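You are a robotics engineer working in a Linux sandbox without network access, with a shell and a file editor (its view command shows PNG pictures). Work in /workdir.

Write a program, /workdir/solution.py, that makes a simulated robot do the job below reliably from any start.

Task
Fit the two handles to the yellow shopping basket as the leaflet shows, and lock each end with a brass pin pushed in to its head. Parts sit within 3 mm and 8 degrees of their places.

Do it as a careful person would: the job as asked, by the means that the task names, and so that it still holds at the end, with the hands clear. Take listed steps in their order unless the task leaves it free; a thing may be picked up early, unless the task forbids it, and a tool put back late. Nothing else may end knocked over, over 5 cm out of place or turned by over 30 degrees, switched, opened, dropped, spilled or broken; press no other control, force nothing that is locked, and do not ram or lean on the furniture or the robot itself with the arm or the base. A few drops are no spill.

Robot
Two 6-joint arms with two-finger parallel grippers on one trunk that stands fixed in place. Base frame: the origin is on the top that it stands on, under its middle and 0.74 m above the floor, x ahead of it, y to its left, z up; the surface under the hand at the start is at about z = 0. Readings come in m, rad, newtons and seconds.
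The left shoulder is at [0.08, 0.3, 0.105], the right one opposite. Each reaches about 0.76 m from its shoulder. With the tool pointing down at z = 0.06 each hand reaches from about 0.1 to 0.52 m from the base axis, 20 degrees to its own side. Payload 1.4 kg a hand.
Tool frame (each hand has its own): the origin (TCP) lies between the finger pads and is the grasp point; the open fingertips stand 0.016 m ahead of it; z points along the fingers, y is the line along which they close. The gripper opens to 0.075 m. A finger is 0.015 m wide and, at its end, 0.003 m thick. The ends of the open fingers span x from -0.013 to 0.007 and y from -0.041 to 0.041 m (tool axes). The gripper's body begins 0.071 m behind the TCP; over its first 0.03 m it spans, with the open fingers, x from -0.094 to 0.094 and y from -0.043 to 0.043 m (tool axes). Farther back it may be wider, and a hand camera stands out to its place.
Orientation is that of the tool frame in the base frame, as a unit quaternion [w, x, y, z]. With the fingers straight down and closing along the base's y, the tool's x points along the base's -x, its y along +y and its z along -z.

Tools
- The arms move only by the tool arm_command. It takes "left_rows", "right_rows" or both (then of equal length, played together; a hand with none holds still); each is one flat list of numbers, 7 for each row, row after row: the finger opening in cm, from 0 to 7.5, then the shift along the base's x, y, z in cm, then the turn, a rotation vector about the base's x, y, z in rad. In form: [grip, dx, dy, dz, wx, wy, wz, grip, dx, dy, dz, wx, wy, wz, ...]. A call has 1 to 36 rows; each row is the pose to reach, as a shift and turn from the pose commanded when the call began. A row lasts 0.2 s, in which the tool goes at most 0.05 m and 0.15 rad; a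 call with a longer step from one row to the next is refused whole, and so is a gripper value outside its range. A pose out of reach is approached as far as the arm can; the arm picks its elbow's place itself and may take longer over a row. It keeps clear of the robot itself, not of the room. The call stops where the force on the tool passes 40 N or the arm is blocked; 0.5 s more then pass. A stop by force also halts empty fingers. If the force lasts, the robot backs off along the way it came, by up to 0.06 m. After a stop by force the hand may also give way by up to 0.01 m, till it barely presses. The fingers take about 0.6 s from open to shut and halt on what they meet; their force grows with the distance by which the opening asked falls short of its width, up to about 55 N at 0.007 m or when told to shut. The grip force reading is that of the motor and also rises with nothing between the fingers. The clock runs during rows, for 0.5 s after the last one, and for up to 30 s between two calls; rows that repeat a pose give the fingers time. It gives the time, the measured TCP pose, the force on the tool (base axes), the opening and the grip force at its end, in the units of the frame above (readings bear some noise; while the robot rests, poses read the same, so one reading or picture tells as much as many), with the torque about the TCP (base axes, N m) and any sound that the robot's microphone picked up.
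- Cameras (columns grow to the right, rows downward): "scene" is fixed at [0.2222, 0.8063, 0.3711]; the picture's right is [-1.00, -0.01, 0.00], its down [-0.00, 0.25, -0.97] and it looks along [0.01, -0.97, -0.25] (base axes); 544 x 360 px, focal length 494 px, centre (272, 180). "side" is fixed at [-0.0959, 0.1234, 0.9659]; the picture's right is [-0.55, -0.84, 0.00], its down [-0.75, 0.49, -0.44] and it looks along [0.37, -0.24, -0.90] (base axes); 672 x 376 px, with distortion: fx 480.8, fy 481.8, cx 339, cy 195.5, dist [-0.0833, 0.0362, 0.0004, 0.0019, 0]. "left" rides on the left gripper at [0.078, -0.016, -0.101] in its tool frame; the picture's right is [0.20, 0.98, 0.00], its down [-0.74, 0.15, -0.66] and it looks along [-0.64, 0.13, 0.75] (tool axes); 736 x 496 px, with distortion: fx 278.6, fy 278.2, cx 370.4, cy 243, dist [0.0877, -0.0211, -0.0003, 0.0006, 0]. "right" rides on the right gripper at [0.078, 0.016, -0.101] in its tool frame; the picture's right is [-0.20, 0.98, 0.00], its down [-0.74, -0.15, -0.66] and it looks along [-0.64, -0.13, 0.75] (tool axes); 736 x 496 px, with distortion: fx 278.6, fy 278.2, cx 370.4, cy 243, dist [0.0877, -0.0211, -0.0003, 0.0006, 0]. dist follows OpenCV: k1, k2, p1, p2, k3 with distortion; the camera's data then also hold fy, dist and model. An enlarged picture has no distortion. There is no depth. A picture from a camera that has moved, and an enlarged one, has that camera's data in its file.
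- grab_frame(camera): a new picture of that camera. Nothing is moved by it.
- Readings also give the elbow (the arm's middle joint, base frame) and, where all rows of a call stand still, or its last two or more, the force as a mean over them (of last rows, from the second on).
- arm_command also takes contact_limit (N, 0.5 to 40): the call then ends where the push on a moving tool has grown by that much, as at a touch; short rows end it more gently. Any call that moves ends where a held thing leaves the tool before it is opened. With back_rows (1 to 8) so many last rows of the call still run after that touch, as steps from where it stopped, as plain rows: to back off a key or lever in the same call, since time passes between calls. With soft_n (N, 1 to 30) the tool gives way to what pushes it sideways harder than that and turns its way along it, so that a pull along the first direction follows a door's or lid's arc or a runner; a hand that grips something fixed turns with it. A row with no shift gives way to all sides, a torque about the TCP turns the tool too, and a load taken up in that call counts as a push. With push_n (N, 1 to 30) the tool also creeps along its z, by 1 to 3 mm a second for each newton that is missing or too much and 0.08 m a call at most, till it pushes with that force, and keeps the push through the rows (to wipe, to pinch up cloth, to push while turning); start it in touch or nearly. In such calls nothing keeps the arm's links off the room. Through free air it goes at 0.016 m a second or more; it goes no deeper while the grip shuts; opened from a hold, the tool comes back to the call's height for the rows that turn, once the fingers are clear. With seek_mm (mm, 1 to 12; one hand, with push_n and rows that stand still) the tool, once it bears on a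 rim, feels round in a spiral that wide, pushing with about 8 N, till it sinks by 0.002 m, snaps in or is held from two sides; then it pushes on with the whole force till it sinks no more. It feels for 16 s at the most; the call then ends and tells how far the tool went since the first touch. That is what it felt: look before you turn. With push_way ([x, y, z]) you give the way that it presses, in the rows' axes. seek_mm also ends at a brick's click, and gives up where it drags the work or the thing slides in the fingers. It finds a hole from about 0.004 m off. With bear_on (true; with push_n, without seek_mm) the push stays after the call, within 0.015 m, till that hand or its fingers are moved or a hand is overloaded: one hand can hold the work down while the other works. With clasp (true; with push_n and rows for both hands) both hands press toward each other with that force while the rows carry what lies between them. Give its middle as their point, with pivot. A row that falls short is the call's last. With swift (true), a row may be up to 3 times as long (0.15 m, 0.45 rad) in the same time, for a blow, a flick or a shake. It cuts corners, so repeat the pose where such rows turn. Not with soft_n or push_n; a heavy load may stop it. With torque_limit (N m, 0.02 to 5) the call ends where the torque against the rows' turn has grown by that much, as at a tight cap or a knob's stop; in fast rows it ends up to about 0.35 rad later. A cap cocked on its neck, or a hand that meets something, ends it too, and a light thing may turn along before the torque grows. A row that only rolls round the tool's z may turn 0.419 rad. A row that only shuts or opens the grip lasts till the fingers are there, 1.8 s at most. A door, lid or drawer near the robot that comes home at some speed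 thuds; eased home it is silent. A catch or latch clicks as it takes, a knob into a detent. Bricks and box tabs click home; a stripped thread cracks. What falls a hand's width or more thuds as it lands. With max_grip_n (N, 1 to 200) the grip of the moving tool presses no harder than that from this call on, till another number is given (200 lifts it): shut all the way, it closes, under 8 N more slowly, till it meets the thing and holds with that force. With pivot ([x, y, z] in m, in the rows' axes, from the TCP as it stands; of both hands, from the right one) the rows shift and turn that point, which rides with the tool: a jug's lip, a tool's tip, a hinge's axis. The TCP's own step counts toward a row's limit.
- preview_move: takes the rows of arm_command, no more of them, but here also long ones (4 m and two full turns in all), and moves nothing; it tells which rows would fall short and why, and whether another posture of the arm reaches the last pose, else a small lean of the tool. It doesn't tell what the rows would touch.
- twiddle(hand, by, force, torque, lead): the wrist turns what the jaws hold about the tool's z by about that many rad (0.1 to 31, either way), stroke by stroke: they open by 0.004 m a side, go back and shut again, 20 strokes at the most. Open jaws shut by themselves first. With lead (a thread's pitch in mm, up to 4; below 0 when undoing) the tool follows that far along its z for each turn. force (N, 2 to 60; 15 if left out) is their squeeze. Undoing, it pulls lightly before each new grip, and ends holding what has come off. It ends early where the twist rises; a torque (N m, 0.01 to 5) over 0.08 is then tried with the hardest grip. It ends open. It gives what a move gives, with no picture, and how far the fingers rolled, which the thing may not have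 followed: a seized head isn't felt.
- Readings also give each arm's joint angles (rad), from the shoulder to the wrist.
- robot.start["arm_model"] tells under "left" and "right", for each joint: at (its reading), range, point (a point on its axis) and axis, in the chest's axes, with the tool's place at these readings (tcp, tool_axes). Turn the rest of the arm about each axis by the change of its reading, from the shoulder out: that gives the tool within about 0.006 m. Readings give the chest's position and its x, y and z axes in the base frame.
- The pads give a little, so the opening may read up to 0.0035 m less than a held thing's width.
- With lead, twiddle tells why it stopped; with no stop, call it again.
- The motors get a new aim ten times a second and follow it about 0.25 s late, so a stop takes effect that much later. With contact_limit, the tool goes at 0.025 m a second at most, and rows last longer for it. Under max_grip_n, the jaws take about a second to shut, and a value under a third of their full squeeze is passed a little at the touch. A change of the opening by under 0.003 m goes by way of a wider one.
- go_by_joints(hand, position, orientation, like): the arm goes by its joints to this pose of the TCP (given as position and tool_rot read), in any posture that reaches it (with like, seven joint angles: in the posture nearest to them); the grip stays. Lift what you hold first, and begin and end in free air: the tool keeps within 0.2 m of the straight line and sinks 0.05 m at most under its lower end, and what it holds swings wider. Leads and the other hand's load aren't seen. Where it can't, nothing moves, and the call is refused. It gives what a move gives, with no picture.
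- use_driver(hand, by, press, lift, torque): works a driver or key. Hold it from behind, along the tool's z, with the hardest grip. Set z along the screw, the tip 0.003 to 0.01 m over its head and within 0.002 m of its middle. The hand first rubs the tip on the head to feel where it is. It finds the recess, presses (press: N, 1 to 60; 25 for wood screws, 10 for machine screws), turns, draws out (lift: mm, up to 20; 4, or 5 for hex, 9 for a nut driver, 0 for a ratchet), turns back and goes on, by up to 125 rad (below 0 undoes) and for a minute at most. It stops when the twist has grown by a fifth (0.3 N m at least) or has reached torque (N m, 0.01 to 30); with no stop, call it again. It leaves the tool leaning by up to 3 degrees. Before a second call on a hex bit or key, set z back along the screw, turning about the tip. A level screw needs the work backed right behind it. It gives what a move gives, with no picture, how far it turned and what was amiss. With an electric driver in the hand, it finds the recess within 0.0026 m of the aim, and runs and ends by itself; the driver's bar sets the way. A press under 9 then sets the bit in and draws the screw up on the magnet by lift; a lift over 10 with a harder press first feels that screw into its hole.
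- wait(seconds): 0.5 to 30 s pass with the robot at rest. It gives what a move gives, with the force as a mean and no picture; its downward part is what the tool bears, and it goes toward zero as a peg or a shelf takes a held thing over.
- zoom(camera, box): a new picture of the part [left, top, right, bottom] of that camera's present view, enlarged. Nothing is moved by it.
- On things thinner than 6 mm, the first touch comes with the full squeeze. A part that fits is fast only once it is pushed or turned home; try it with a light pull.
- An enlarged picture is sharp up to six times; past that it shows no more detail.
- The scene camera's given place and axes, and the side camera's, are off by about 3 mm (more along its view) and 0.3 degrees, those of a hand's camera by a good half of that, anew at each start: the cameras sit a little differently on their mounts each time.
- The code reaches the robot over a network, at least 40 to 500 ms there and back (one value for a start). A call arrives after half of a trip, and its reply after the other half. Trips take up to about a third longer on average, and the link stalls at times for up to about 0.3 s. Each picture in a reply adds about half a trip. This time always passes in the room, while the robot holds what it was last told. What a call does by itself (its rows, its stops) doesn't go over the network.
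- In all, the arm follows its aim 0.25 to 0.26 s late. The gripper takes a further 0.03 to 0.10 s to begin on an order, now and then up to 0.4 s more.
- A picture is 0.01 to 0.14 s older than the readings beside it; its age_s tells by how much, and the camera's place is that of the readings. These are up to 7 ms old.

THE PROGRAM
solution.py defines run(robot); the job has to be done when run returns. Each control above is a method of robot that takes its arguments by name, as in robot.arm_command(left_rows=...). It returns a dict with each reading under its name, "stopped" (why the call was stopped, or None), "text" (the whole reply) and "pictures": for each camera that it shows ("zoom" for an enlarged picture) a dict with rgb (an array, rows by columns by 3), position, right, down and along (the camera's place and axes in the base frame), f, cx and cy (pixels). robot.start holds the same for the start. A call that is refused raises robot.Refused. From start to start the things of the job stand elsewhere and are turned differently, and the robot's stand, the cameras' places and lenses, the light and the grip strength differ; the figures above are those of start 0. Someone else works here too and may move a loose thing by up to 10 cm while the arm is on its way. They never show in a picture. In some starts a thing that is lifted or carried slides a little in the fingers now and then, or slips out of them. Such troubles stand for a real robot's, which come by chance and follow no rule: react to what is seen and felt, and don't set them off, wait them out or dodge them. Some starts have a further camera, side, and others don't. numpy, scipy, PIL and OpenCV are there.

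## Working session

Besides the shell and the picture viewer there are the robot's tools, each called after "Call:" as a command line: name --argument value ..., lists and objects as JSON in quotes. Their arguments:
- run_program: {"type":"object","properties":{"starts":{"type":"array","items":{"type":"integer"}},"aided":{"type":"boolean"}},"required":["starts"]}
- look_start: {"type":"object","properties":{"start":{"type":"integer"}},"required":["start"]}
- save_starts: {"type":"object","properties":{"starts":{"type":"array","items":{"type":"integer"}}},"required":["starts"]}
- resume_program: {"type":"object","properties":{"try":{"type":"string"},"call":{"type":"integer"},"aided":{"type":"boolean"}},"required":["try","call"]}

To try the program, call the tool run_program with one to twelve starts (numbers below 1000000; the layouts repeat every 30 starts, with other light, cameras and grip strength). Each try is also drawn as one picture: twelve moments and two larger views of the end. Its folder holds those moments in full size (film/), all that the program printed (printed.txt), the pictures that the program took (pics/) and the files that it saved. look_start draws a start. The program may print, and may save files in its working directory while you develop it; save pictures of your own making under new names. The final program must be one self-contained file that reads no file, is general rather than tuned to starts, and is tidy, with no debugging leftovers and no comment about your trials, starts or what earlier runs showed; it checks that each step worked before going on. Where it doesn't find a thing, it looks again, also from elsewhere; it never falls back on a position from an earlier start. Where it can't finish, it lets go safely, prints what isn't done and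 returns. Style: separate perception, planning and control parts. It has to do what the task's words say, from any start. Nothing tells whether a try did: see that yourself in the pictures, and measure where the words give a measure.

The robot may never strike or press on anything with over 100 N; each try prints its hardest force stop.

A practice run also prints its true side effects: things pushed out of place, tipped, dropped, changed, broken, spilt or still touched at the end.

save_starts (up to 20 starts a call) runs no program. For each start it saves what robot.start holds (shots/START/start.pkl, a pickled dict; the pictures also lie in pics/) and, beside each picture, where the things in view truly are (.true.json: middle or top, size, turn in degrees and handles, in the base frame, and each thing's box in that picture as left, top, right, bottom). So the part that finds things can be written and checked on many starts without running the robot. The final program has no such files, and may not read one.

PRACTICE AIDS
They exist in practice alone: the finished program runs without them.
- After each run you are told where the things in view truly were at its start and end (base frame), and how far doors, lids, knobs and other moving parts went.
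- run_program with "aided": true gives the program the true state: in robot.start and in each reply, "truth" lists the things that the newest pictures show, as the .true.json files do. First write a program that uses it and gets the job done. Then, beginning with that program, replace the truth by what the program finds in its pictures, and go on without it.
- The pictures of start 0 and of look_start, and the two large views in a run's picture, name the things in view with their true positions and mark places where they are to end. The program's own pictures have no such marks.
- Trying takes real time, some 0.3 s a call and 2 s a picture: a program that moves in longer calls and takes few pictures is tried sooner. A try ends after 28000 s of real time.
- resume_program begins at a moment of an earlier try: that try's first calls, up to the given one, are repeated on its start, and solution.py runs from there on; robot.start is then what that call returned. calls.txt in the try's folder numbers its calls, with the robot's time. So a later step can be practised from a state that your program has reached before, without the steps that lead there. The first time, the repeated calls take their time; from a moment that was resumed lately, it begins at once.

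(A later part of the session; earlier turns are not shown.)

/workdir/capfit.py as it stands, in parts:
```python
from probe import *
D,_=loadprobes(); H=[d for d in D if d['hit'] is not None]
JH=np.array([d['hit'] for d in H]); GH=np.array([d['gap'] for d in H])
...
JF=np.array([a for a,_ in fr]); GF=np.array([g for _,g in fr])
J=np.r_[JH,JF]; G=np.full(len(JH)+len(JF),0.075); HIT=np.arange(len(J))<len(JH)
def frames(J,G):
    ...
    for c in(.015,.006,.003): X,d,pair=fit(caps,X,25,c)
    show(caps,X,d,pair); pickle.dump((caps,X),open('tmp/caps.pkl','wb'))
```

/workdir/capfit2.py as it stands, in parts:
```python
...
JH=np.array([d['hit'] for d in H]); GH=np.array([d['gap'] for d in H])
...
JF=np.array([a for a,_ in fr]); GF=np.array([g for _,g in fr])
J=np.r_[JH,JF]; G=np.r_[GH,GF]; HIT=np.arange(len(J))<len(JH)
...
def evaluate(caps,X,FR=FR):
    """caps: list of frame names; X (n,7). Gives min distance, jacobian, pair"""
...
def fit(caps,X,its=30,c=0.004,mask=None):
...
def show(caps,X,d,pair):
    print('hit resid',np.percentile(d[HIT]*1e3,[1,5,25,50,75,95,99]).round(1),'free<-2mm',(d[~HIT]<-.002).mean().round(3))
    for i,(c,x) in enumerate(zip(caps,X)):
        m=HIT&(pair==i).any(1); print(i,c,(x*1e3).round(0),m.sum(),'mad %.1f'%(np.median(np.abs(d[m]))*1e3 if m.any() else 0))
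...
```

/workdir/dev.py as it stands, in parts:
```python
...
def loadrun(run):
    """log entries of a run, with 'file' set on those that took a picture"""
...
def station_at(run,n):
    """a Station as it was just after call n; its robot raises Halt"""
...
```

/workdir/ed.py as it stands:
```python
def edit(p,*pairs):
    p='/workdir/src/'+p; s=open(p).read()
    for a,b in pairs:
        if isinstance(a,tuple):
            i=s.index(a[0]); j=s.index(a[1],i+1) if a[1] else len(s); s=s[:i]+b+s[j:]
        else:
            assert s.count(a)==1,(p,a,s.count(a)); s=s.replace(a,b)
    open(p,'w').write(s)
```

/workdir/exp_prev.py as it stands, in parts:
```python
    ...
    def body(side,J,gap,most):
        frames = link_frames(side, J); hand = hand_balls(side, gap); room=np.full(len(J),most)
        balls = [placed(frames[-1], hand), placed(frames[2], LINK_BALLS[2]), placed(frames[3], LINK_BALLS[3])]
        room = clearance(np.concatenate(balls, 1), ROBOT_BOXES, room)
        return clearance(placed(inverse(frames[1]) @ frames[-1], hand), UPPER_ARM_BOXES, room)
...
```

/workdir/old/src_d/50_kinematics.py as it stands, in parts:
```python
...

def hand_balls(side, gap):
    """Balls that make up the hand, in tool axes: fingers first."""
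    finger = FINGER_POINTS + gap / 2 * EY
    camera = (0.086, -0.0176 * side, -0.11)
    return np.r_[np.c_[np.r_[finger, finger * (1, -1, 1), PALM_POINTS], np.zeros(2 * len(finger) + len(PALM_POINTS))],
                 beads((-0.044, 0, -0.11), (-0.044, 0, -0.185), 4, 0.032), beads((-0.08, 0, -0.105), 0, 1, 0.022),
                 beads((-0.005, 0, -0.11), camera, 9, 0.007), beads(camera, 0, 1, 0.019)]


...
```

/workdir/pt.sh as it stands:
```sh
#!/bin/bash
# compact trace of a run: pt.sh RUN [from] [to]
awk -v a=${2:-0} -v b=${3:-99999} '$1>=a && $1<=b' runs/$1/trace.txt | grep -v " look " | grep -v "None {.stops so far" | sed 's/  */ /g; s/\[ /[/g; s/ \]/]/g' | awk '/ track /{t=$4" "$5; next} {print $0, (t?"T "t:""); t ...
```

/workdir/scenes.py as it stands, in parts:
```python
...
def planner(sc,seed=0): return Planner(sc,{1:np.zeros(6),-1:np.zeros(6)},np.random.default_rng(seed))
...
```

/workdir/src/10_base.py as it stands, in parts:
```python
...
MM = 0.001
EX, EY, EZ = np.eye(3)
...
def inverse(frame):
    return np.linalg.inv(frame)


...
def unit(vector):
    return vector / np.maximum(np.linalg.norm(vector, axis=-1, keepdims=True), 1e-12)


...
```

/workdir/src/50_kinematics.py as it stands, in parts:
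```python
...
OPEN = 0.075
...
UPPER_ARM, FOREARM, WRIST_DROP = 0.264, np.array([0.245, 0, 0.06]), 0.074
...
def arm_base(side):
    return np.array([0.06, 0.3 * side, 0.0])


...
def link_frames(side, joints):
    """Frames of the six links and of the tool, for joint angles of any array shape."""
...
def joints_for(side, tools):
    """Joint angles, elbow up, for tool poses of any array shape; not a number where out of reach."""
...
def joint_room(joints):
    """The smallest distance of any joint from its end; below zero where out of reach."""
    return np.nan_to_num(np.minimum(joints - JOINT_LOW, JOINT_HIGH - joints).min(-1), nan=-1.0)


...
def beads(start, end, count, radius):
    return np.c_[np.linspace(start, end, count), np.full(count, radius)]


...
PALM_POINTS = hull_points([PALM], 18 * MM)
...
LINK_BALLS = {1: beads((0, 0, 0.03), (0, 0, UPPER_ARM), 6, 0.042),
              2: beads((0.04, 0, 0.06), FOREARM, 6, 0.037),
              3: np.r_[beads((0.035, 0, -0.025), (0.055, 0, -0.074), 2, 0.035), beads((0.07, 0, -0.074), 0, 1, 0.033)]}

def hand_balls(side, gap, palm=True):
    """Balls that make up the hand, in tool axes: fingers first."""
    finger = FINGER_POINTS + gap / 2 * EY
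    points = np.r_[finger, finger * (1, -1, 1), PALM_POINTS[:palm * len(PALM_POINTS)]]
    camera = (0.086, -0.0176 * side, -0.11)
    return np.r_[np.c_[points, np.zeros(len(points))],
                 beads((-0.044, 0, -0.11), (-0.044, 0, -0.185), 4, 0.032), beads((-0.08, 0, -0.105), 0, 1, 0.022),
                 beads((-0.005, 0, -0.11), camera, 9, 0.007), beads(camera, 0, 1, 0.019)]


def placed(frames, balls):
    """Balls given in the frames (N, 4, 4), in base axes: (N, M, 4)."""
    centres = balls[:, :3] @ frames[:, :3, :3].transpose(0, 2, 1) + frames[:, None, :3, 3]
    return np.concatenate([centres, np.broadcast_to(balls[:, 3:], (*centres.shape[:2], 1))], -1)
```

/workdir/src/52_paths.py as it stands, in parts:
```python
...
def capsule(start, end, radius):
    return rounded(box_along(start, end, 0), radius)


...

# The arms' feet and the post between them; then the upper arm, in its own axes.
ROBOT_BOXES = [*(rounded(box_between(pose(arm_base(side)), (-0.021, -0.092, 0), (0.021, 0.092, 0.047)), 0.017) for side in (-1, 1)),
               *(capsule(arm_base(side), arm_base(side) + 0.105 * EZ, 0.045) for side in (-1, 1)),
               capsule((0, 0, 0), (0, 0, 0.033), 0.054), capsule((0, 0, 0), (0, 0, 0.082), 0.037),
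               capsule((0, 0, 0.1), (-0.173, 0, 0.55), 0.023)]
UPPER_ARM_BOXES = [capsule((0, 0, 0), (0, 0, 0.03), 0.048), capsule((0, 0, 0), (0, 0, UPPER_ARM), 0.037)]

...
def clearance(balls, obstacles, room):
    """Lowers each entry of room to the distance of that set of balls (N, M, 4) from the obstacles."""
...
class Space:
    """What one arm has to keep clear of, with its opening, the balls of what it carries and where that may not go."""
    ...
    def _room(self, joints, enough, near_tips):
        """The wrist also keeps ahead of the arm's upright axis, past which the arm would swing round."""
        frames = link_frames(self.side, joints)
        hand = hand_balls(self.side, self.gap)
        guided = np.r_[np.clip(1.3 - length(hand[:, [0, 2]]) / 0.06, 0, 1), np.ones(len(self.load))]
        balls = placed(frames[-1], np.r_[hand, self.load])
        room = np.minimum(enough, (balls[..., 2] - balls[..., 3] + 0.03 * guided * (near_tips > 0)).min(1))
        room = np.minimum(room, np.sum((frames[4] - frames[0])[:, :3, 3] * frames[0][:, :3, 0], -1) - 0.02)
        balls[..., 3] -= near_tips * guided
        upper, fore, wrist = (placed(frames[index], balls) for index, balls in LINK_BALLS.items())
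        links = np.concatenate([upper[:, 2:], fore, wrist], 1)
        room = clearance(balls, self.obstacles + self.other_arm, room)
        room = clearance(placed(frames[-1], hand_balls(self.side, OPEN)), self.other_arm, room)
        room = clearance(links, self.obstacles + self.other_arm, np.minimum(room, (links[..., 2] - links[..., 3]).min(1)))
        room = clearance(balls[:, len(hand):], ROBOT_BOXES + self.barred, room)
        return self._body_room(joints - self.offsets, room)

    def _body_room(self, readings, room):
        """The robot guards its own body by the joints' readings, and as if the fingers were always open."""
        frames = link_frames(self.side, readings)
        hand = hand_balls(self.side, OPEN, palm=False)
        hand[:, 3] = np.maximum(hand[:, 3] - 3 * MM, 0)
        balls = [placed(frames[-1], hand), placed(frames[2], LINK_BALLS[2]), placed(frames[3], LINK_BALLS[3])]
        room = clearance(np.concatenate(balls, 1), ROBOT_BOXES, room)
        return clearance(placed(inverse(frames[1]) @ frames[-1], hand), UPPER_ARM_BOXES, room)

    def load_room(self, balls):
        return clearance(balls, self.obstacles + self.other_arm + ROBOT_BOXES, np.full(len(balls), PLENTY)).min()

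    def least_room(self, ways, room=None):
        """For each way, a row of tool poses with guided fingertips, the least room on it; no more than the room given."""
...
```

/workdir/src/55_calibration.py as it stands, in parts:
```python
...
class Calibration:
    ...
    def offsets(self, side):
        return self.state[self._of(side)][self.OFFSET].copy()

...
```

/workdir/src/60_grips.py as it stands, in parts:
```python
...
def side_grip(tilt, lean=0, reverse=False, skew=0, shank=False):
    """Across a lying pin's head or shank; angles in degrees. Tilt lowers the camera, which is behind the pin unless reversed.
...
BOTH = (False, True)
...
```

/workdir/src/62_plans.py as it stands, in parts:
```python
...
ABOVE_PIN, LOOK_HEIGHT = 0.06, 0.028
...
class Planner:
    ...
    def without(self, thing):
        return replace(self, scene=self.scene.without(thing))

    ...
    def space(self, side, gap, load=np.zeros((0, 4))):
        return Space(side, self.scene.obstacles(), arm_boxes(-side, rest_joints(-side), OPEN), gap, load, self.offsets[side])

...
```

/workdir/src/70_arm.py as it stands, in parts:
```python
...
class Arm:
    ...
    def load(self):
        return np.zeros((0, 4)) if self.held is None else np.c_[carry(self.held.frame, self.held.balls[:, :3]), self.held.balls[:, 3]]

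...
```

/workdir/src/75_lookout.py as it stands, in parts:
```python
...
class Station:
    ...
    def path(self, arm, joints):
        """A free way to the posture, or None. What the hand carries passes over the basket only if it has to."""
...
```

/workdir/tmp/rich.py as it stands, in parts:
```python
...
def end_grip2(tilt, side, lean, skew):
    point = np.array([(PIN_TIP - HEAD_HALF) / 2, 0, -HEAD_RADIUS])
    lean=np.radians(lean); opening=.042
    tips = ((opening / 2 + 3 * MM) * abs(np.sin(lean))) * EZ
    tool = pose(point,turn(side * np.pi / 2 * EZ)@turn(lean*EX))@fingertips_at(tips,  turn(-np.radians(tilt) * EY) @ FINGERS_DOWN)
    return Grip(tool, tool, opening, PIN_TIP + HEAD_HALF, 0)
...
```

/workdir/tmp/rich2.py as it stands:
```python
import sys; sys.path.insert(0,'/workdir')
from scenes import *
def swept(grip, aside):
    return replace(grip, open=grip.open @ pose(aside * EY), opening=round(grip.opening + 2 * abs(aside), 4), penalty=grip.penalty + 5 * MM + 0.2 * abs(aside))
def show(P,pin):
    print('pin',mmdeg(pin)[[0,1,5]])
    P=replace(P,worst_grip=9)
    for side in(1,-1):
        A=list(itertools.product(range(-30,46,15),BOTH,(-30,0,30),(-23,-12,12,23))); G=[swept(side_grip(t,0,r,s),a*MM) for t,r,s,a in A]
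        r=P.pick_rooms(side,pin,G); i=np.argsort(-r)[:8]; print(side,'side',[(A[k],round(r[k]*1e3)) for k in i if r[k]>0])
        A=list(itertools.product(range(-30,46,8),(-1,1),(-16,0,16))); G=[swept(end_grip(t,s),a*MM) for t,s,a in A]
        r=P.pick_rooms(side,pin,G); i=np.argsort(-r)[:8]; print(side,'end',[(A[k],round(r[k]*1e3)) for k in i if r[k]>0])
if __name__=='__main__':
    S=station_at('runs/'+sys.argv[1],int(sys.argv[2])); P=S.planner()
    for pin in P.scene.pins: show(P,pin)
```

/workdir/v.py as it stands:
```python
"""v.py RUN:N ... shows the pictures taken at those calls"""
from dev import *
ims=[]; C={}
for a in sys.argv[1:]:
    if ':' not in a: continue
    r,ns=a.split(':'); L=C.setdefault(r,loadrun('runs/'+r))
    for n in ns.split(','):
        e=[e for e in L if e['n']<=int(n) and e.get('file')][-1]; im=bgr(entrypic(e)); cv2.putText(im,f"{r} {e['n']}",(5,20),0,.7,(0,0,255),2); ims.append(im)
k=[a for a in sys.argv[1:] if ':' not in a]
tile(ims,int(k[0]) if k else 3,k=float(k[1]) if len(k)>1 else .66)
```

```bash
cd /workdir; ls runs | grep 031; sed -e "s/D,_=loadprobes();/D,_=loadprobes('runs\/031_*');/" -e "s/G=np.full(len(JH)+len(JF),0.075)/G=np.r_[GH,GF]/" -e "s/tmp\/caps.pkl/tmp\/caps2.pkl/" capfit.py > capfit2.py; cat > tmp/cf.py <<'E'
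import sys; sys.path.insert(0,'/workdir')
from capfit2 import *
print(len(JH),len(JF),collections.Counter(np.round(GH,2)))
caps,X=pickle.load(open('tmp/caps.pkl','rb')); d,_,pair=evaluate(caps,X); show(caps,X,d,pair)
for c in(.006,.003): X,d,pair=fit(caps,X,20,c)
show(caps,X,d,pair); pickle.dump((caps,X),open('tmp/caps2.pkl','wb'))
E
time python tmp/cf.py
```

```text
031_start33
031_start41
031_start48
031_start49
031_start51
031_start53
3107 6947 Counter({np.float64(0.0): 644, np.float64(0.06): 591, np.float64(0.04): 513, np.float64(0.02): 504, np.float64(0.01): 436, np.float64(0.03): 419})
hit resid [-27.1 -18.6  -3.8  -0.9   1.1   4.9  10.3] free<-2mm 0.08
0 G [ -5.  -3.   2.  -2.  17. -64.  18.] 1173 mad 1.8
1 T [-75. -47. -64. -71.  48. -62.  25.] 815 mad 9.0
2 T [ -39.    1.  -99.  -45.   -0. -195.   35.] 43 mad 1.7
3 T [  75.  -14. -114.   88.  -19. -111.   18.] 941 mad 1.5
4 T [  -0.   10. -123.   86.  -31. -100.    5.] 104 mad 1.7
5 L3 [ -2. -17. -81.  88. -15. -86.  17.] 31 mad 1.3
6 F [  4. -74.  40.   1.  72.  41.  36.] 925 mad 2.8
7 F [-48. -38. -19. -13.   6.  34.  45.] 0 mad 0.0
8 L0 [  6.   9. 107.  18.  -2. 103.  46.] 902 mad 2.1
9 L1 [  1.   4.  32. -54.   0. 259.  42.] 422 mad 1.4
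10 W [ 6.  0. 35. -7. -1. 60. 43.] 554 mad 3.3
11 W [  16.    1.   56. -166.    2.  551.   15.] 304 mad 1.9
hit resid [-9.9 -5.4 -1.5  0.2  2.1  8.5 14.8] free<-2mm 0.016
0 G [ -4.  -4.   2.  -2.  17. -63.  20.] 1213 mad 1.7
1 T [-70. -18. -74. -67.  17. -72.  37.] 628 mad 3.8
2 T [ -7.  36. -81. -28. -23. -99.  17.] 151 mad 1.1
3 T [  70.  -13. -115.   87.  -19. -111.   20.] 983 mad 1.4
4 T [  -5.  -27. -145.   85.  -42.  -84.  -10.] 58 mad 1.4
5 L3 [-25. -19. -81.  88. -15. -89.  16.] 74 mad 1.3
6 F [  4. -72.  42.   1.  72.  42.  33.] 917 mad 2.2
7 F [-48. -38. -19. -13.   6.  34.  45.] 0 mad 0.0
8 L0 [  7.  10. 106.  19.  -2. 103.  42.] 921 mad 1.6
9 L1 [  2.   4.  33. -55. -12. 258.  40.] 411 mad 1.2
10 W [11. -0. 36. -7.  1. 68. 36.] 581 mad 2.5
11 W [  15.   -0.   55. -159.    6.  554.   12.] 277 mad 1.6
real	0m15.577s
user	0m17.358s
sys	0m0.509s
```

```bash
cd /workdir; cat > tmp/cf.py <<'E'
import sys; sys.path.insert(0,'/workdir')
from capfit2 import *
init=[('G',(-4,-4,2,-2,17,-63,19)),('G',(-75,12,-62,-30,10,-40,18)),('T',(-75,0,-85,-10,0,-85,28)),('T',(-39,0,-99,-45,0,-195,33)),('T',(72,-13,-115,87,-19,-111,19)),('T',(0,0,-115,80,-17,-110,9)),('L3',(-2,-17,-81,88,-15,-86,17)),
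 ('F',(3,-73,42,3,73,42,34)),('L0',(7,0,106,19,0,103,43)),('L1',(2,0,33,-55,0,258,40)),('W',(8,0,36,-7,0,65,39)),('W',(15,0,55,-159,0,554,14))]
caps=[c for c,_ in init]; X=np.array([x for _,x in init])*1e-3
for c in(.01,.006,.003): X,d,pair=fit(caps,X,25,c)
show(caps,X,d,pair); pickle.dump((caps,X),open('tmp/caps2.pkl','wb'))
o=np.flatnonzero(HIT&(d>.007)); print(collections.Counter(map(tuple,pair[o].tolist())).most_common(8))
o=np.flatnonzero(HIT&(d<-.006)); print(collections.Counter(map(tuple,pair[o].tolist())).most_common(8))
for r in sorted({h['run'] for h in H}): m=np.array([h['run']==r for h in H]); print(r,np.percentile(d[HIT][m]*1e3,[5,50,95]).round(1))
for s in(1,-1): m=np.array([h['side']==s for h in H]); print(s,np.percentile(d[HIT][m]*1e3,[5,50,95]).round(1))
E
time python tmp/cf.py
```

```text
hit resid [-9.7 -4.8 -1.4  0.1  1.7  4.8  7.7] free<-2mm 0.015
0 G [  0.  -3.   7.   1.  20. -62.  15.] 1030 mad 1.6
1 G [-83.  16. -66. -20.  -2. -19.  20.] 603 mad 1.7
2 T [-58.  -2. -84. -20.   3. -80.  47.] 381 mad 2.1
3 T [ -42.   -1.  -85.  -44.    1. -184.   36.] 37 mad 1.0
4 T [  71.  -13. -116.   87.  -19. -110.   20.] 1006 mad 1.4
5 T [   1.  -32.  -94.   77.  -44. -137.  -12.] 13 mad 0.4
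6 L3 [   9.   -8. -104.   88.  -15.  -87.   16.] 37 mad 0.7
7 F [  3. -73.  42.   1.  72.  41.  34.] 931 mad 1.7
8 L0 [ 10.   9. 107.  21.  -2. 103.  42.] 904 mad 1.5
9 L1 [  1.   4.  32. -55.  -6. 258.  40.] 415 mad 1.3
10 W [ 9. -0. 35. -8.  1. 66. 39.] 577 mad 2.0
11 W [  15.    1.   55. -161.    2.  553.   13.] 280 mad 1.2
[((0, 10), 7), ((2, 8), 6), ((2, 10), 5), ((4, 10), 5), ((1, 10), 5), ((1, 7), 4), ((3, 11), 4), ((4, 9), 3)]
[((0, 7), 25), ((1, 10), 16), ((4, 7), 15), ((2, 8), 12), ((0, 10), 9), ((1, 7), 7), ((4, 10), 6), ((2, 7), 6)]
runs/031_start33/probe.pkl [-4.6  0.6  5.5]
runs/031_start41/probe.pkl [-5.5 -0.   4.3]
runs/031_start48/probe.pkl [-5.1  0.   4.3]
runs/031_start49/probe.pkl [-4.8  0.5  5.5]
runs/031_start51/probe.pkl [-3.8  0.5  4.7]
runs/031_start53/probe.pkl [-4.3 -0.6  3.8]
1 [-4.3  0.1  4.8]
-1 [-5.7  0.1  4.9]
real	0m36.402s
user	0m43.228s
sys	0m0.833s
```

```bash
cd /workdir; cat > tmp/e2.py <<'E'
import sys; sys.path.insert(0,'/workdir')
from ed import edit
edit('50_kinematics.py',
("def hand_balls(side, gap, palm=True):","def hand_balls(side, gap):"),
("PALM_POINTS[:palm * len(PALM_POINTS)]]","PALM_POINTS]"),
("def placed(frames, balls):",'''def guard_balls(side, gap):
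    """The coarser hand that the robot reckons with when it keeps clear of its own body."""
    finger = np.r_[beads((0, -0.003, 0.007), (0, 0.02, -0.062), 8, 0.015),
                   beads((-0.083, 0.016, -0.066), (-0.02, -0.002, -0.019), 7, 0.02)] + (0, gap / 2, 0, 0)
    return np.r_[finger, finger * (1, -1, 1, 1), beads((-0.058, 0, -0.083), (-0.02, 0, -0.081), 3, 0.047),
                 beads((-0.044, 0, -0.11), (-0.044, 0, -0.185), 4, 0.036),
                 beads((0.071, -0.013 * side, -0.116), (0.087, -0.019 * side, -0.11), 3, 0.02)]


def placed(frames, balls):'''))
edit('52_paths.py',
("# The arms' feet and the post between them; then the upper arm, in its own axes.","# The arms' feet and the post between them."),
("UPPER_ARM_BOXES = [capsule((0, 0, 0), (0, 0, 0.03), 0.048), capsule((0, 0, 0), (0, 0, UPPER_ARM), 0.037)]",
'''# The same as the robot guards them; then its shoulder and upper arm, by their links' indices.
GUARDED_BODY = [*(capsule(arm_base(side) + (0.002, -0.073, 0.042), arm_base(side) + (0.002, 0.073, 0.042), 0.034) for side in (-1, 1)),
                capsule((0.009, 0, 0.035), (-0.008, 0, 0.066), 0.039), capsule((0.015, 0, 0.055), (-0.161, 0, 0.553), 0.013)]
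GUARDED_LINKS = {0: capsule((0.01, 0, 0.107), (0.021, 0, 0.103), 0.043), 1: capsule((0, 0, 0.032), (-0.055, 0, 0.258), 0.04)}'''),
("        room = clearance(placed(frames[-1], hand_balls(self.side, OPEN)), self.other_arm, room)\n",""),
(("    def _body_room(","    def load_room("),'''    def _body_room(self, readings, room):
        """The robot guards its own body by the joints' readings."""
        frames, hand = link_frames(self.side, readings), guard_balls(self.side, self.gap)
        room = clearance(placed(frames[-1], hand), GUARDED_BODY + self.other_arm, room)
        room = clearance(np.concatenate([placed(frames[index], LINK_BALLS[index]) for index in (2, 3)], 1), ROBOT_BOXES, room)
        for index, link in GUARDED_LINKS.items():
            room = clearance(placed(inverse(frames[index]) @ frames[-1], hand), [link], room)
        return room

'''))
E
python tmp/e2.py; cat > tmp/pr.py <<'E'
import sys; sys.path.insert(0,'/workdir')
from capfit2 import *
d=np.zeros(len(J))
for g in np.unique(G.round(3)):
    m=G.round(3)==g; d[m]=Space(1,[],[],g)._body_room(J[m],np.full(m.sum(),.05))
print('hit',np.percentile(d[HIT]*1e3,[1,5,25,50,75,90,95,99]).round(1),'free<0',(d[~HIT]<0).mean(),'free<3',(d[~HIT]<.003).mean())
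E
python tmp/pr.py; python tmp/rich.py 029_start48 393 | tail -5;  python tmp/rich2.py 029_start48 393;  python tmp/rich.py 029_start51 615 | tail -5; python tmp/rich2.py 029_start51 615
```

```text
hit [-9.8 -5.5 -2.   0.1  2.   3.9  5.3  7.8] free<0 0.03066071685619692 free<3 0.057146969915071254
pin [ 93.39 211.77  66.5 ]
1 side [((-15, 30, False, -15, True), 3), ((0, 30, False, 0, True), 2), ((-15, 30, False, -30, True), 1), ((0, 30, False, 0, False), 1), ((-15, 20, False, -30, True), 0), ((-15, 30, False, 0, False), 0), ((30, 30, True, 0, True), 0), ((-15, 10, False, -45, True), 0)]
1 end [((-13, -1, 0, 0), 4), ((-5, -1, 0, 0), 2)]
-1 side []
-1 end []
pin [ 93.39 211.77  66.5 ]
1 side [((-30, True, 30, -23), 4)]
1 end [((-14, -1, 16), 5), ((-14, -1, 0), 4), ((-14, -1, -16), 2), ((-6, -1, 0), 2), ((-6, -1, 16), 1), ((-6, -1, -16), 1), ((-22, -1, 16), 0)]
-1 side []
-1 end []
pin [188.06 306.74 127.35]
1 side [((-15, -10, True, -30, False), 8), ((-15, 10, True, -30, False), 6), ((-15, 0, True, -45, False), 6), ((-15, -10, True, -15, False), 6), ((-15, 10, True, -45, False), 5), ((-15, 0, True, -30, False), 5), ((0, 10, True, -45, False), 5), ((-15, -10, True, 0, False), 4)]
1 end []
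-1 side [((45, 30, False, -45, False), 2), ((45, 10, False, -45, False), 0)]
-1 end []
pin [188.06 306.74 127.35]
1 side [((15, True, -30, 23), 2), ((-15, True, -30, 23), 2), ((-15, True, -30, 12), 1), ((0, True, -30, 23), 1), ((0, False, -30, -23), 0)]
1 end [((18, -1, -16), 3)]
-1 side []
-1 end []
```

```bash
cd /workdir; cat > tmp/rich3.py <<'E'
import sys; sys.path.insert(0,'/workdir')
from scenes import *
from tmp.rich import end_grip2
from tmp.rich2 import swept
S=station_at('runs/'+sys.argv[1],int(sys.argv[2])); P=S.planner(); pin=P.scene.pins[0]; sc=P.scene.without(pin)
A=[('e',)+a for a in itertools.product(range(-45,61,5),(-1,1),(-20,-10,0,10,20),(-16,0,16))]; G=[swept(end_grip2(t,s,l,0),a*MM) for _,t,s,l,a in A]
A2=[('s',)+a for a in itertools.product(range(-45,61,15),range(-30,31,10),BOTH,range(-45,46,15),(-23,0,23))]; G+=[swept(side_grip(t,l,r,s),a*MM) for _,t,l,r,s,a in A2]; A+=A2
T=pin@np.array([g.open for g in G])
for slant in(0,1):
  D=unit((1-slant)*EZ-slant*T[:,:3,2]); ways=np.stack([T]*4,1); ways[:,:,:3,3]+=np.array([0,.014,LOOK_HEIGHT,ABOVE_PIN])[None,:,None]*D[:,None]
  for side in(1,-1):
    r=np.zeros(len(G)); op=np.array([g.opening for g in G])
    for o in set(op): m=op==o; r[m]=P.without(pin).space(side,o).least_room(ways[m])
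    for k in np.argsort(-r)[:6]:
        if r[k]<0: break
        J=joints_for(side,ways[k])-P.offsets[side]
        print(slant,side,A[k],'all %.0f'%(r[k]*1e3),'joint %.0f'%(0.14*joint_room(J).min()*1e3+2),'body',[(Space(side,[],[],g)._body_room(J,np.full(4,.04))*1e3).round() for g in(G[k].opening,G[k].width)])
E
python tmp/rich3.py 029_start48 393; python tmp/rich3.py 029_start51 615
```

```text
0 1 ('e', -15, -1, 0, 16) all 6 joint 33 body [array([6., 9., 7., 7.]), array([6., 6., 3., 9.])]
0 1 ('e', -15, -1, 10, 16) all 5 joint 26 body [array([16., 11.,  8.,  5.]), array([ 9.,  4.,  2., 10.])]
0 1 ('e', -15, -1, -10, -16) all 4 joint 35 body [array([12.,  8.,  5., 12.]), array([ 8.,  4.,  2., 11.])]
0 1 ('e', -10, -1, -10, -16) all 4 joint 38 body [array([11.,  7.,  4.,  8.]), array([ 5.,  3.,  1., 11.])]
0 1 ('e', -15, -1, 0, 0) all 4 joint 35 body [array([12.,  8.,  4., 10.]), array([10.,  6.,  3.,  9.])]
0 1 ('s', -30, 0, True, 30, -23) all 4 joint 24 body [array([8., 8., 4., 7.]), array([ 4., -3., -9., -4.])]
1 1 ('e', -10, -1, -10, -16) all 8 joint 39 body [array([11., 10., 11., 16.]), array([ 5.,  5.,  6., 20.])]
1 1 ('e', -10, -1, 10, 16) all 8 joint 31 body [array([10., 11., 12., 16.]), array([ 6.,  6.,  6., 19.])]
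1 1 ('e', -10, -1, 0, 0) all 8 joint 40 body [array([10.,  8.,  8., 18.]), array([ 8.,  7.,  7., 17.])]
1 1 ('s', -30, 0, True, 30, -23) all 7 joint 27 body [array([ 8., 13., 10.,  7.]), array([ 4.,  4.,  6., 22.])]
1 1 ('e', -10, -1, 0, -16) all 6 joint 42 body [array([ 8.,  7.,  6., 17.]), array([ 4.,  5.,  5., 16.])]
1 1 ('s', -15, -30, True, 45, 23) all 6 joint 19 body [array([ 8.,  6.,  7., 15.]), array([ 0.,  1.,  2., 15.])]
0 1 ('s', -15, -10, True, -30, 0) all 8 joint 35 body [array([13.,  9.,  8., 17.]), array([13., 13., 15., 25.])]
0 1 ('e', 20, -1, 20, 16) all 7 joint 21 body [array([ 7.,  9., 13., 26.]), array([ 7.,  9., 13., 23.])]
0 1 ('e', 15, -1, 20, 16) all 6 joint 21 body [array([13., 15., 19., 26.]), array([13., 15., 18., 24.])]
0 1 ('s', -15, -10, True, -30, 23) all 6 joint 41 body [array([10.,  7.,  6., 16.]), array([33., 33., 35., 40.])]
0 1 ('s', -15, 10, True, -30, 0) all 6 joint 19 body [array([32., 31., 32., 35.]), array([40., 40., 40., 40.])]
0 1 ('s', -15, -10, True, -15, 0) all 6 joint 34 body [array([21., 17., 17., 24.]), array([22., 24., 23., 31.])]
0 -1 ('s', 45, 30, False, -45, 0) all 2 joint 41 body [array([40., 40., 40., 40.]), array([40., 40., 40., 40.])]
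0 -1 ('s', 45, 10, False, -45, -23) all 1 joint 46 body [array([27., 32., 37., 40.]), array([40., 40., 40., 40.])]
0 -1 ('s', 45, 10, False, -45, 0) all 0 joint 50 body [array([27., 32., 36., 40.]), array([34., 35., 39., 40.])]
1 1 ('e', 20, -1, 20, 16) all 7 joint 16 body [array([ 7.,  8.,  9., 10.]), array([ 7.,  8.,  9., 12.])]
1 1 ('e', 15, -1, 20, 16) all 6 joint 18 body [array([13., 14., 14., 15.]), array([13., 14., 15., 18.])]
1 1 ('s', -15, -10, True, -30, 0) all 6 joint 34 body [array([13.,  8.,  6., 12.]), array([13., 12., 14., 21.])]
1 1 ('s', -15, 10, True, -30, 0) all 6 joint 22 body [array([32., 34., 38., 40.]), array([40., 40., 40., 40.])]
1 1 ('s', -15, -10, True, -15, 0) all 6 joint 35 body [array([21., 18., 18., 25.]), array([22., 23., 24., 31.])]
1 1 ('s', -15, 0, True, -45, 0) all 6 joint 30 body [array([16., 14., 14., 22.]), array([16., 16., 18., 29.])]
1 -1 ('s', 45, 10, False, -45, -23) all 6 joint 71 body [array([27., 32., 36., 40.]), array([40., 40., 40., 40.])]
1 -1 ('s', 45, 10, False, -45, 0) all 3 joint 75 body [array([27., 31., 35., 40.]), array([34., 40., 40., 40.])]
1 -1 ('s', 45, 30, False, -45, 0) all 2 joint 66 body [array([40., 40., 40., 40.]), array([40., 40., 40., 40.])]
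```

```bash
cd /workdir; W=150 ./pt.sh 029_start51 385 475; python - <<'E'
from dev import *
L=loadrun('runs/029_start51')
for e in L[430:460]:
    if e['name']=='arm_command': print(e['n'],(np.array(e['read']['left_position'])*1e3).round(),e['read']['left_contact_force'],np.reshape(e['kw'].get('left_rows',[0]*7),(-1,7))[-1,:4].round(2))
E
python v.py 029_start51:436,437,440,441 2 0.8
```

```text
387 pin 1.00 102 [248.8 -382.7 6.1 0.1 0. -173.3] 
393 down rise 0.5 lag 3.9 [0. 0.1 -0.1] [1. 0.2 4.] 
394 gap 0.0092 of 0.0108 
398 held 1.00 67 [-0.3 -0.4 -0.4 -0. 1.5 -0.] 
401 no basket 0.00 0 
403 line up [-3.3 0.9 1.] [((50, -89, 89), 93), ((-52, -111, 90), 92)] 
407 line up [-0. -0.9 0.7] [((50, -89, 89), 93), ((-50, -108, 90), 92)] 
411 line up [-0.1 0.7 0.] [((50, -89, 89), 93), ((-52, -108, 89), 92)] 
414 advance 15.1 [-16. 0.1 0.1 -0.2 -0.1 -0.1] gave 0.6 [0.5 -0.5 -1.] [((50, -89, 89), 93), ((-51, -104, 89), 92)] 
417 advance 11.5 [-12.5 0.1 -0.1 -0.2 0. -0.1] gave 0.4 [0.3 -0.7 -0.3] [((50, -89, 89), 93), ((-51, -100, 89), 92)] 
420 advance 8.0 [-8.7 -0.2 0.3 -0.1 -0. -0.2] gave 0.3 [0.7 -0.1 0.3] [((50, -89, 89), 93), ((-50, -97, 89), 92)] 
423 advance 4.2 [-3.6 -0.1 0.2 -0.4 -0.1 -0.] gave 0.0 [0.3 0.2 -1.1] [((50, -89, 89), 93), ((-50, -91, 89), 92)] 
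426 advance -0.9 [-0.4 -0.2 -0.1 -0.4 0. -0.1] gave 0.6 [0.7 -0.9 0.4] [((50, -89, 89), 93), ((-50, -88, 89), 92)] 
431 head 1.00 53 [-0.2 0.6 -0.5 -0. -4. 1.2] eye [-0.0238 0.0805 0.1425] [((50, -89, 89), 93), ((-50, -88, 89), 93)] 
431 STEP shift_pin 1.0 room -1.0 [-7.9 0. 11.3 178.5 -0. 23.5] penalty 0.0076 0.003 
435 pin 0.99 101 [189.1 312.9 6.3 0.3 -0.1 126.4] 
438 pin 1.00 104 [188.9 312.2 6.5 0.1 -0.1 126.3] 
443 down rise 4.0 lag 4.1 [1.5 -2.1 8.8] [-1.5 -5.3 24.8] 
448 down rise 4.0 lag 4.5 [2.5 -1.7 7.8] [-0.7 -4.4 32.1] 
453 down rise 4.0 lag 4.7 [1.9 -1.2 7.8] [1.7 -1. 32.2] 
454 gap 0.0001 of 0.0108 
455 [call arm_command stopped in row 1 (left hand): the force on the tool passed its limit at 40 N (the readings are from after the stop); the command
455 TROUBLE the fingers did not get a proper hold 
459 no basket 0.00 0 
460 spot 0.97 101 [192.2 310.6 5.5 -0. 0. 126.7] 
461 spot 0.20 10 [280.9 341.8 30.9 0.1 90.3 0.1] 
462 spot 0.29 30 [284.4 406.8 5.3 -0.1 0. 168.1] 
466 no basket 0.00 0 
467 spot 0.35 17 [283.3 361.4 30.9 3.4 89.7 3.4] 
468 spot 0.26 28 [279.1 416.6 5.6 -0. -0. -41.1] 
471 spot 0.32 27 [526.5 -109.1 5.4 0. 0. -96.7] 
472 spot 0.00 0 [0. 0. 0. 0. 0. 0.] 
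432 [261. 344. 302.] [-0.6, -0.3, -0.3] [0 0 0 0]
433 [190. 318.  83.] [-0.1, -0.7, 0.7] [  2.83  -7.18  -2.65 -21.94]
436 [185. 318.  51.] [1.1, -0.8, 0.7] [ 2.83 -0.51  0.03 -3.19]
439 [186. 319.  39.] [-0.8, -2.2, 9.2] [ 2.83 -0.02 -0.05 -2.08]
440 [187. 320.  38.] [-0.9, -4.6, 15.3] [ 2.83 -0.17 -0.15 -0.87]
441 [186. 321.  37.] [-1.0, -6.7, 22.6] [ 2.83 -0.21 -0.28 -0.82]
442 [185. 322.  36.] [-1.4, -5.7, 25.3] [ 2.83 -0.1  -0.3  -0.24]
443 [186. 321.  37.] [-1.5, -5.3, 24.8] [ 2.83  0.07 -0.37 -0.24]
444 [187. 320.  38.] [-0.8, -2.0, 17.8] [ 2.83  0.   -0.    0.81]
445 [186. 321.  37.] [-0.5, -6.3, 23.5] [ 2.83 -0.25 -0.18 -0.66]
446 [184. 322.  36.] [0.1, -4.6, 27.8] [ 2.83 -0.14 -0.26 -0.58]
447 [184. 322.  36.] [-0.7, -2.9, 29.4] [ 2.83  0.02 -0.33 -0.24]
448 [184. 322.  36.] [-0.7, -4.4, 32.1] [ 2.83  0.03 -0.32 -0.24]
449 [186. 321.  37.] [1.0, -1.6, 21.4] [ 2.83  0.   -0.    0.86]
450 [184. 322.  35.] [-0.1, -4.2, 27.0] [ 2.83 -0.23 -0.2  -0.62]
451 [184. 322.  35.] [-1.2, -4.4, 31.6] [ 2.83  0.02 -0.31 -0.43]
452 [184. 321.  35.] [0.0, -1.0, 33.3] [ 2.83  0.04 -0.3  -0.25]
453 [184. 321.  35.] [1.7, -1.0, 32.2] [ 2.83  0.02 -0.27 -0.25]
454 [196. 322.  35.] [2.0, -1.9, 31.7] [0. 0. 0. 0.]
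455 [195. 330.  42.] [-0.9, 0.9, 0.4] [2.83 0.   0.   0.  ]
456 [195. 323.  87.] [0.8, -1.1, -0.4] [ 2.83  0.01 -0.01  5.31]
457 [262. 342. 303.] [-1.5, 1.8, -2.1] [ 2.83  6.62  1.97 21.58]
458 [302. 282. 260.] [-1.6, -0.8, -1.8] [ 2.83  4.02 -5.96 -4.45]
```

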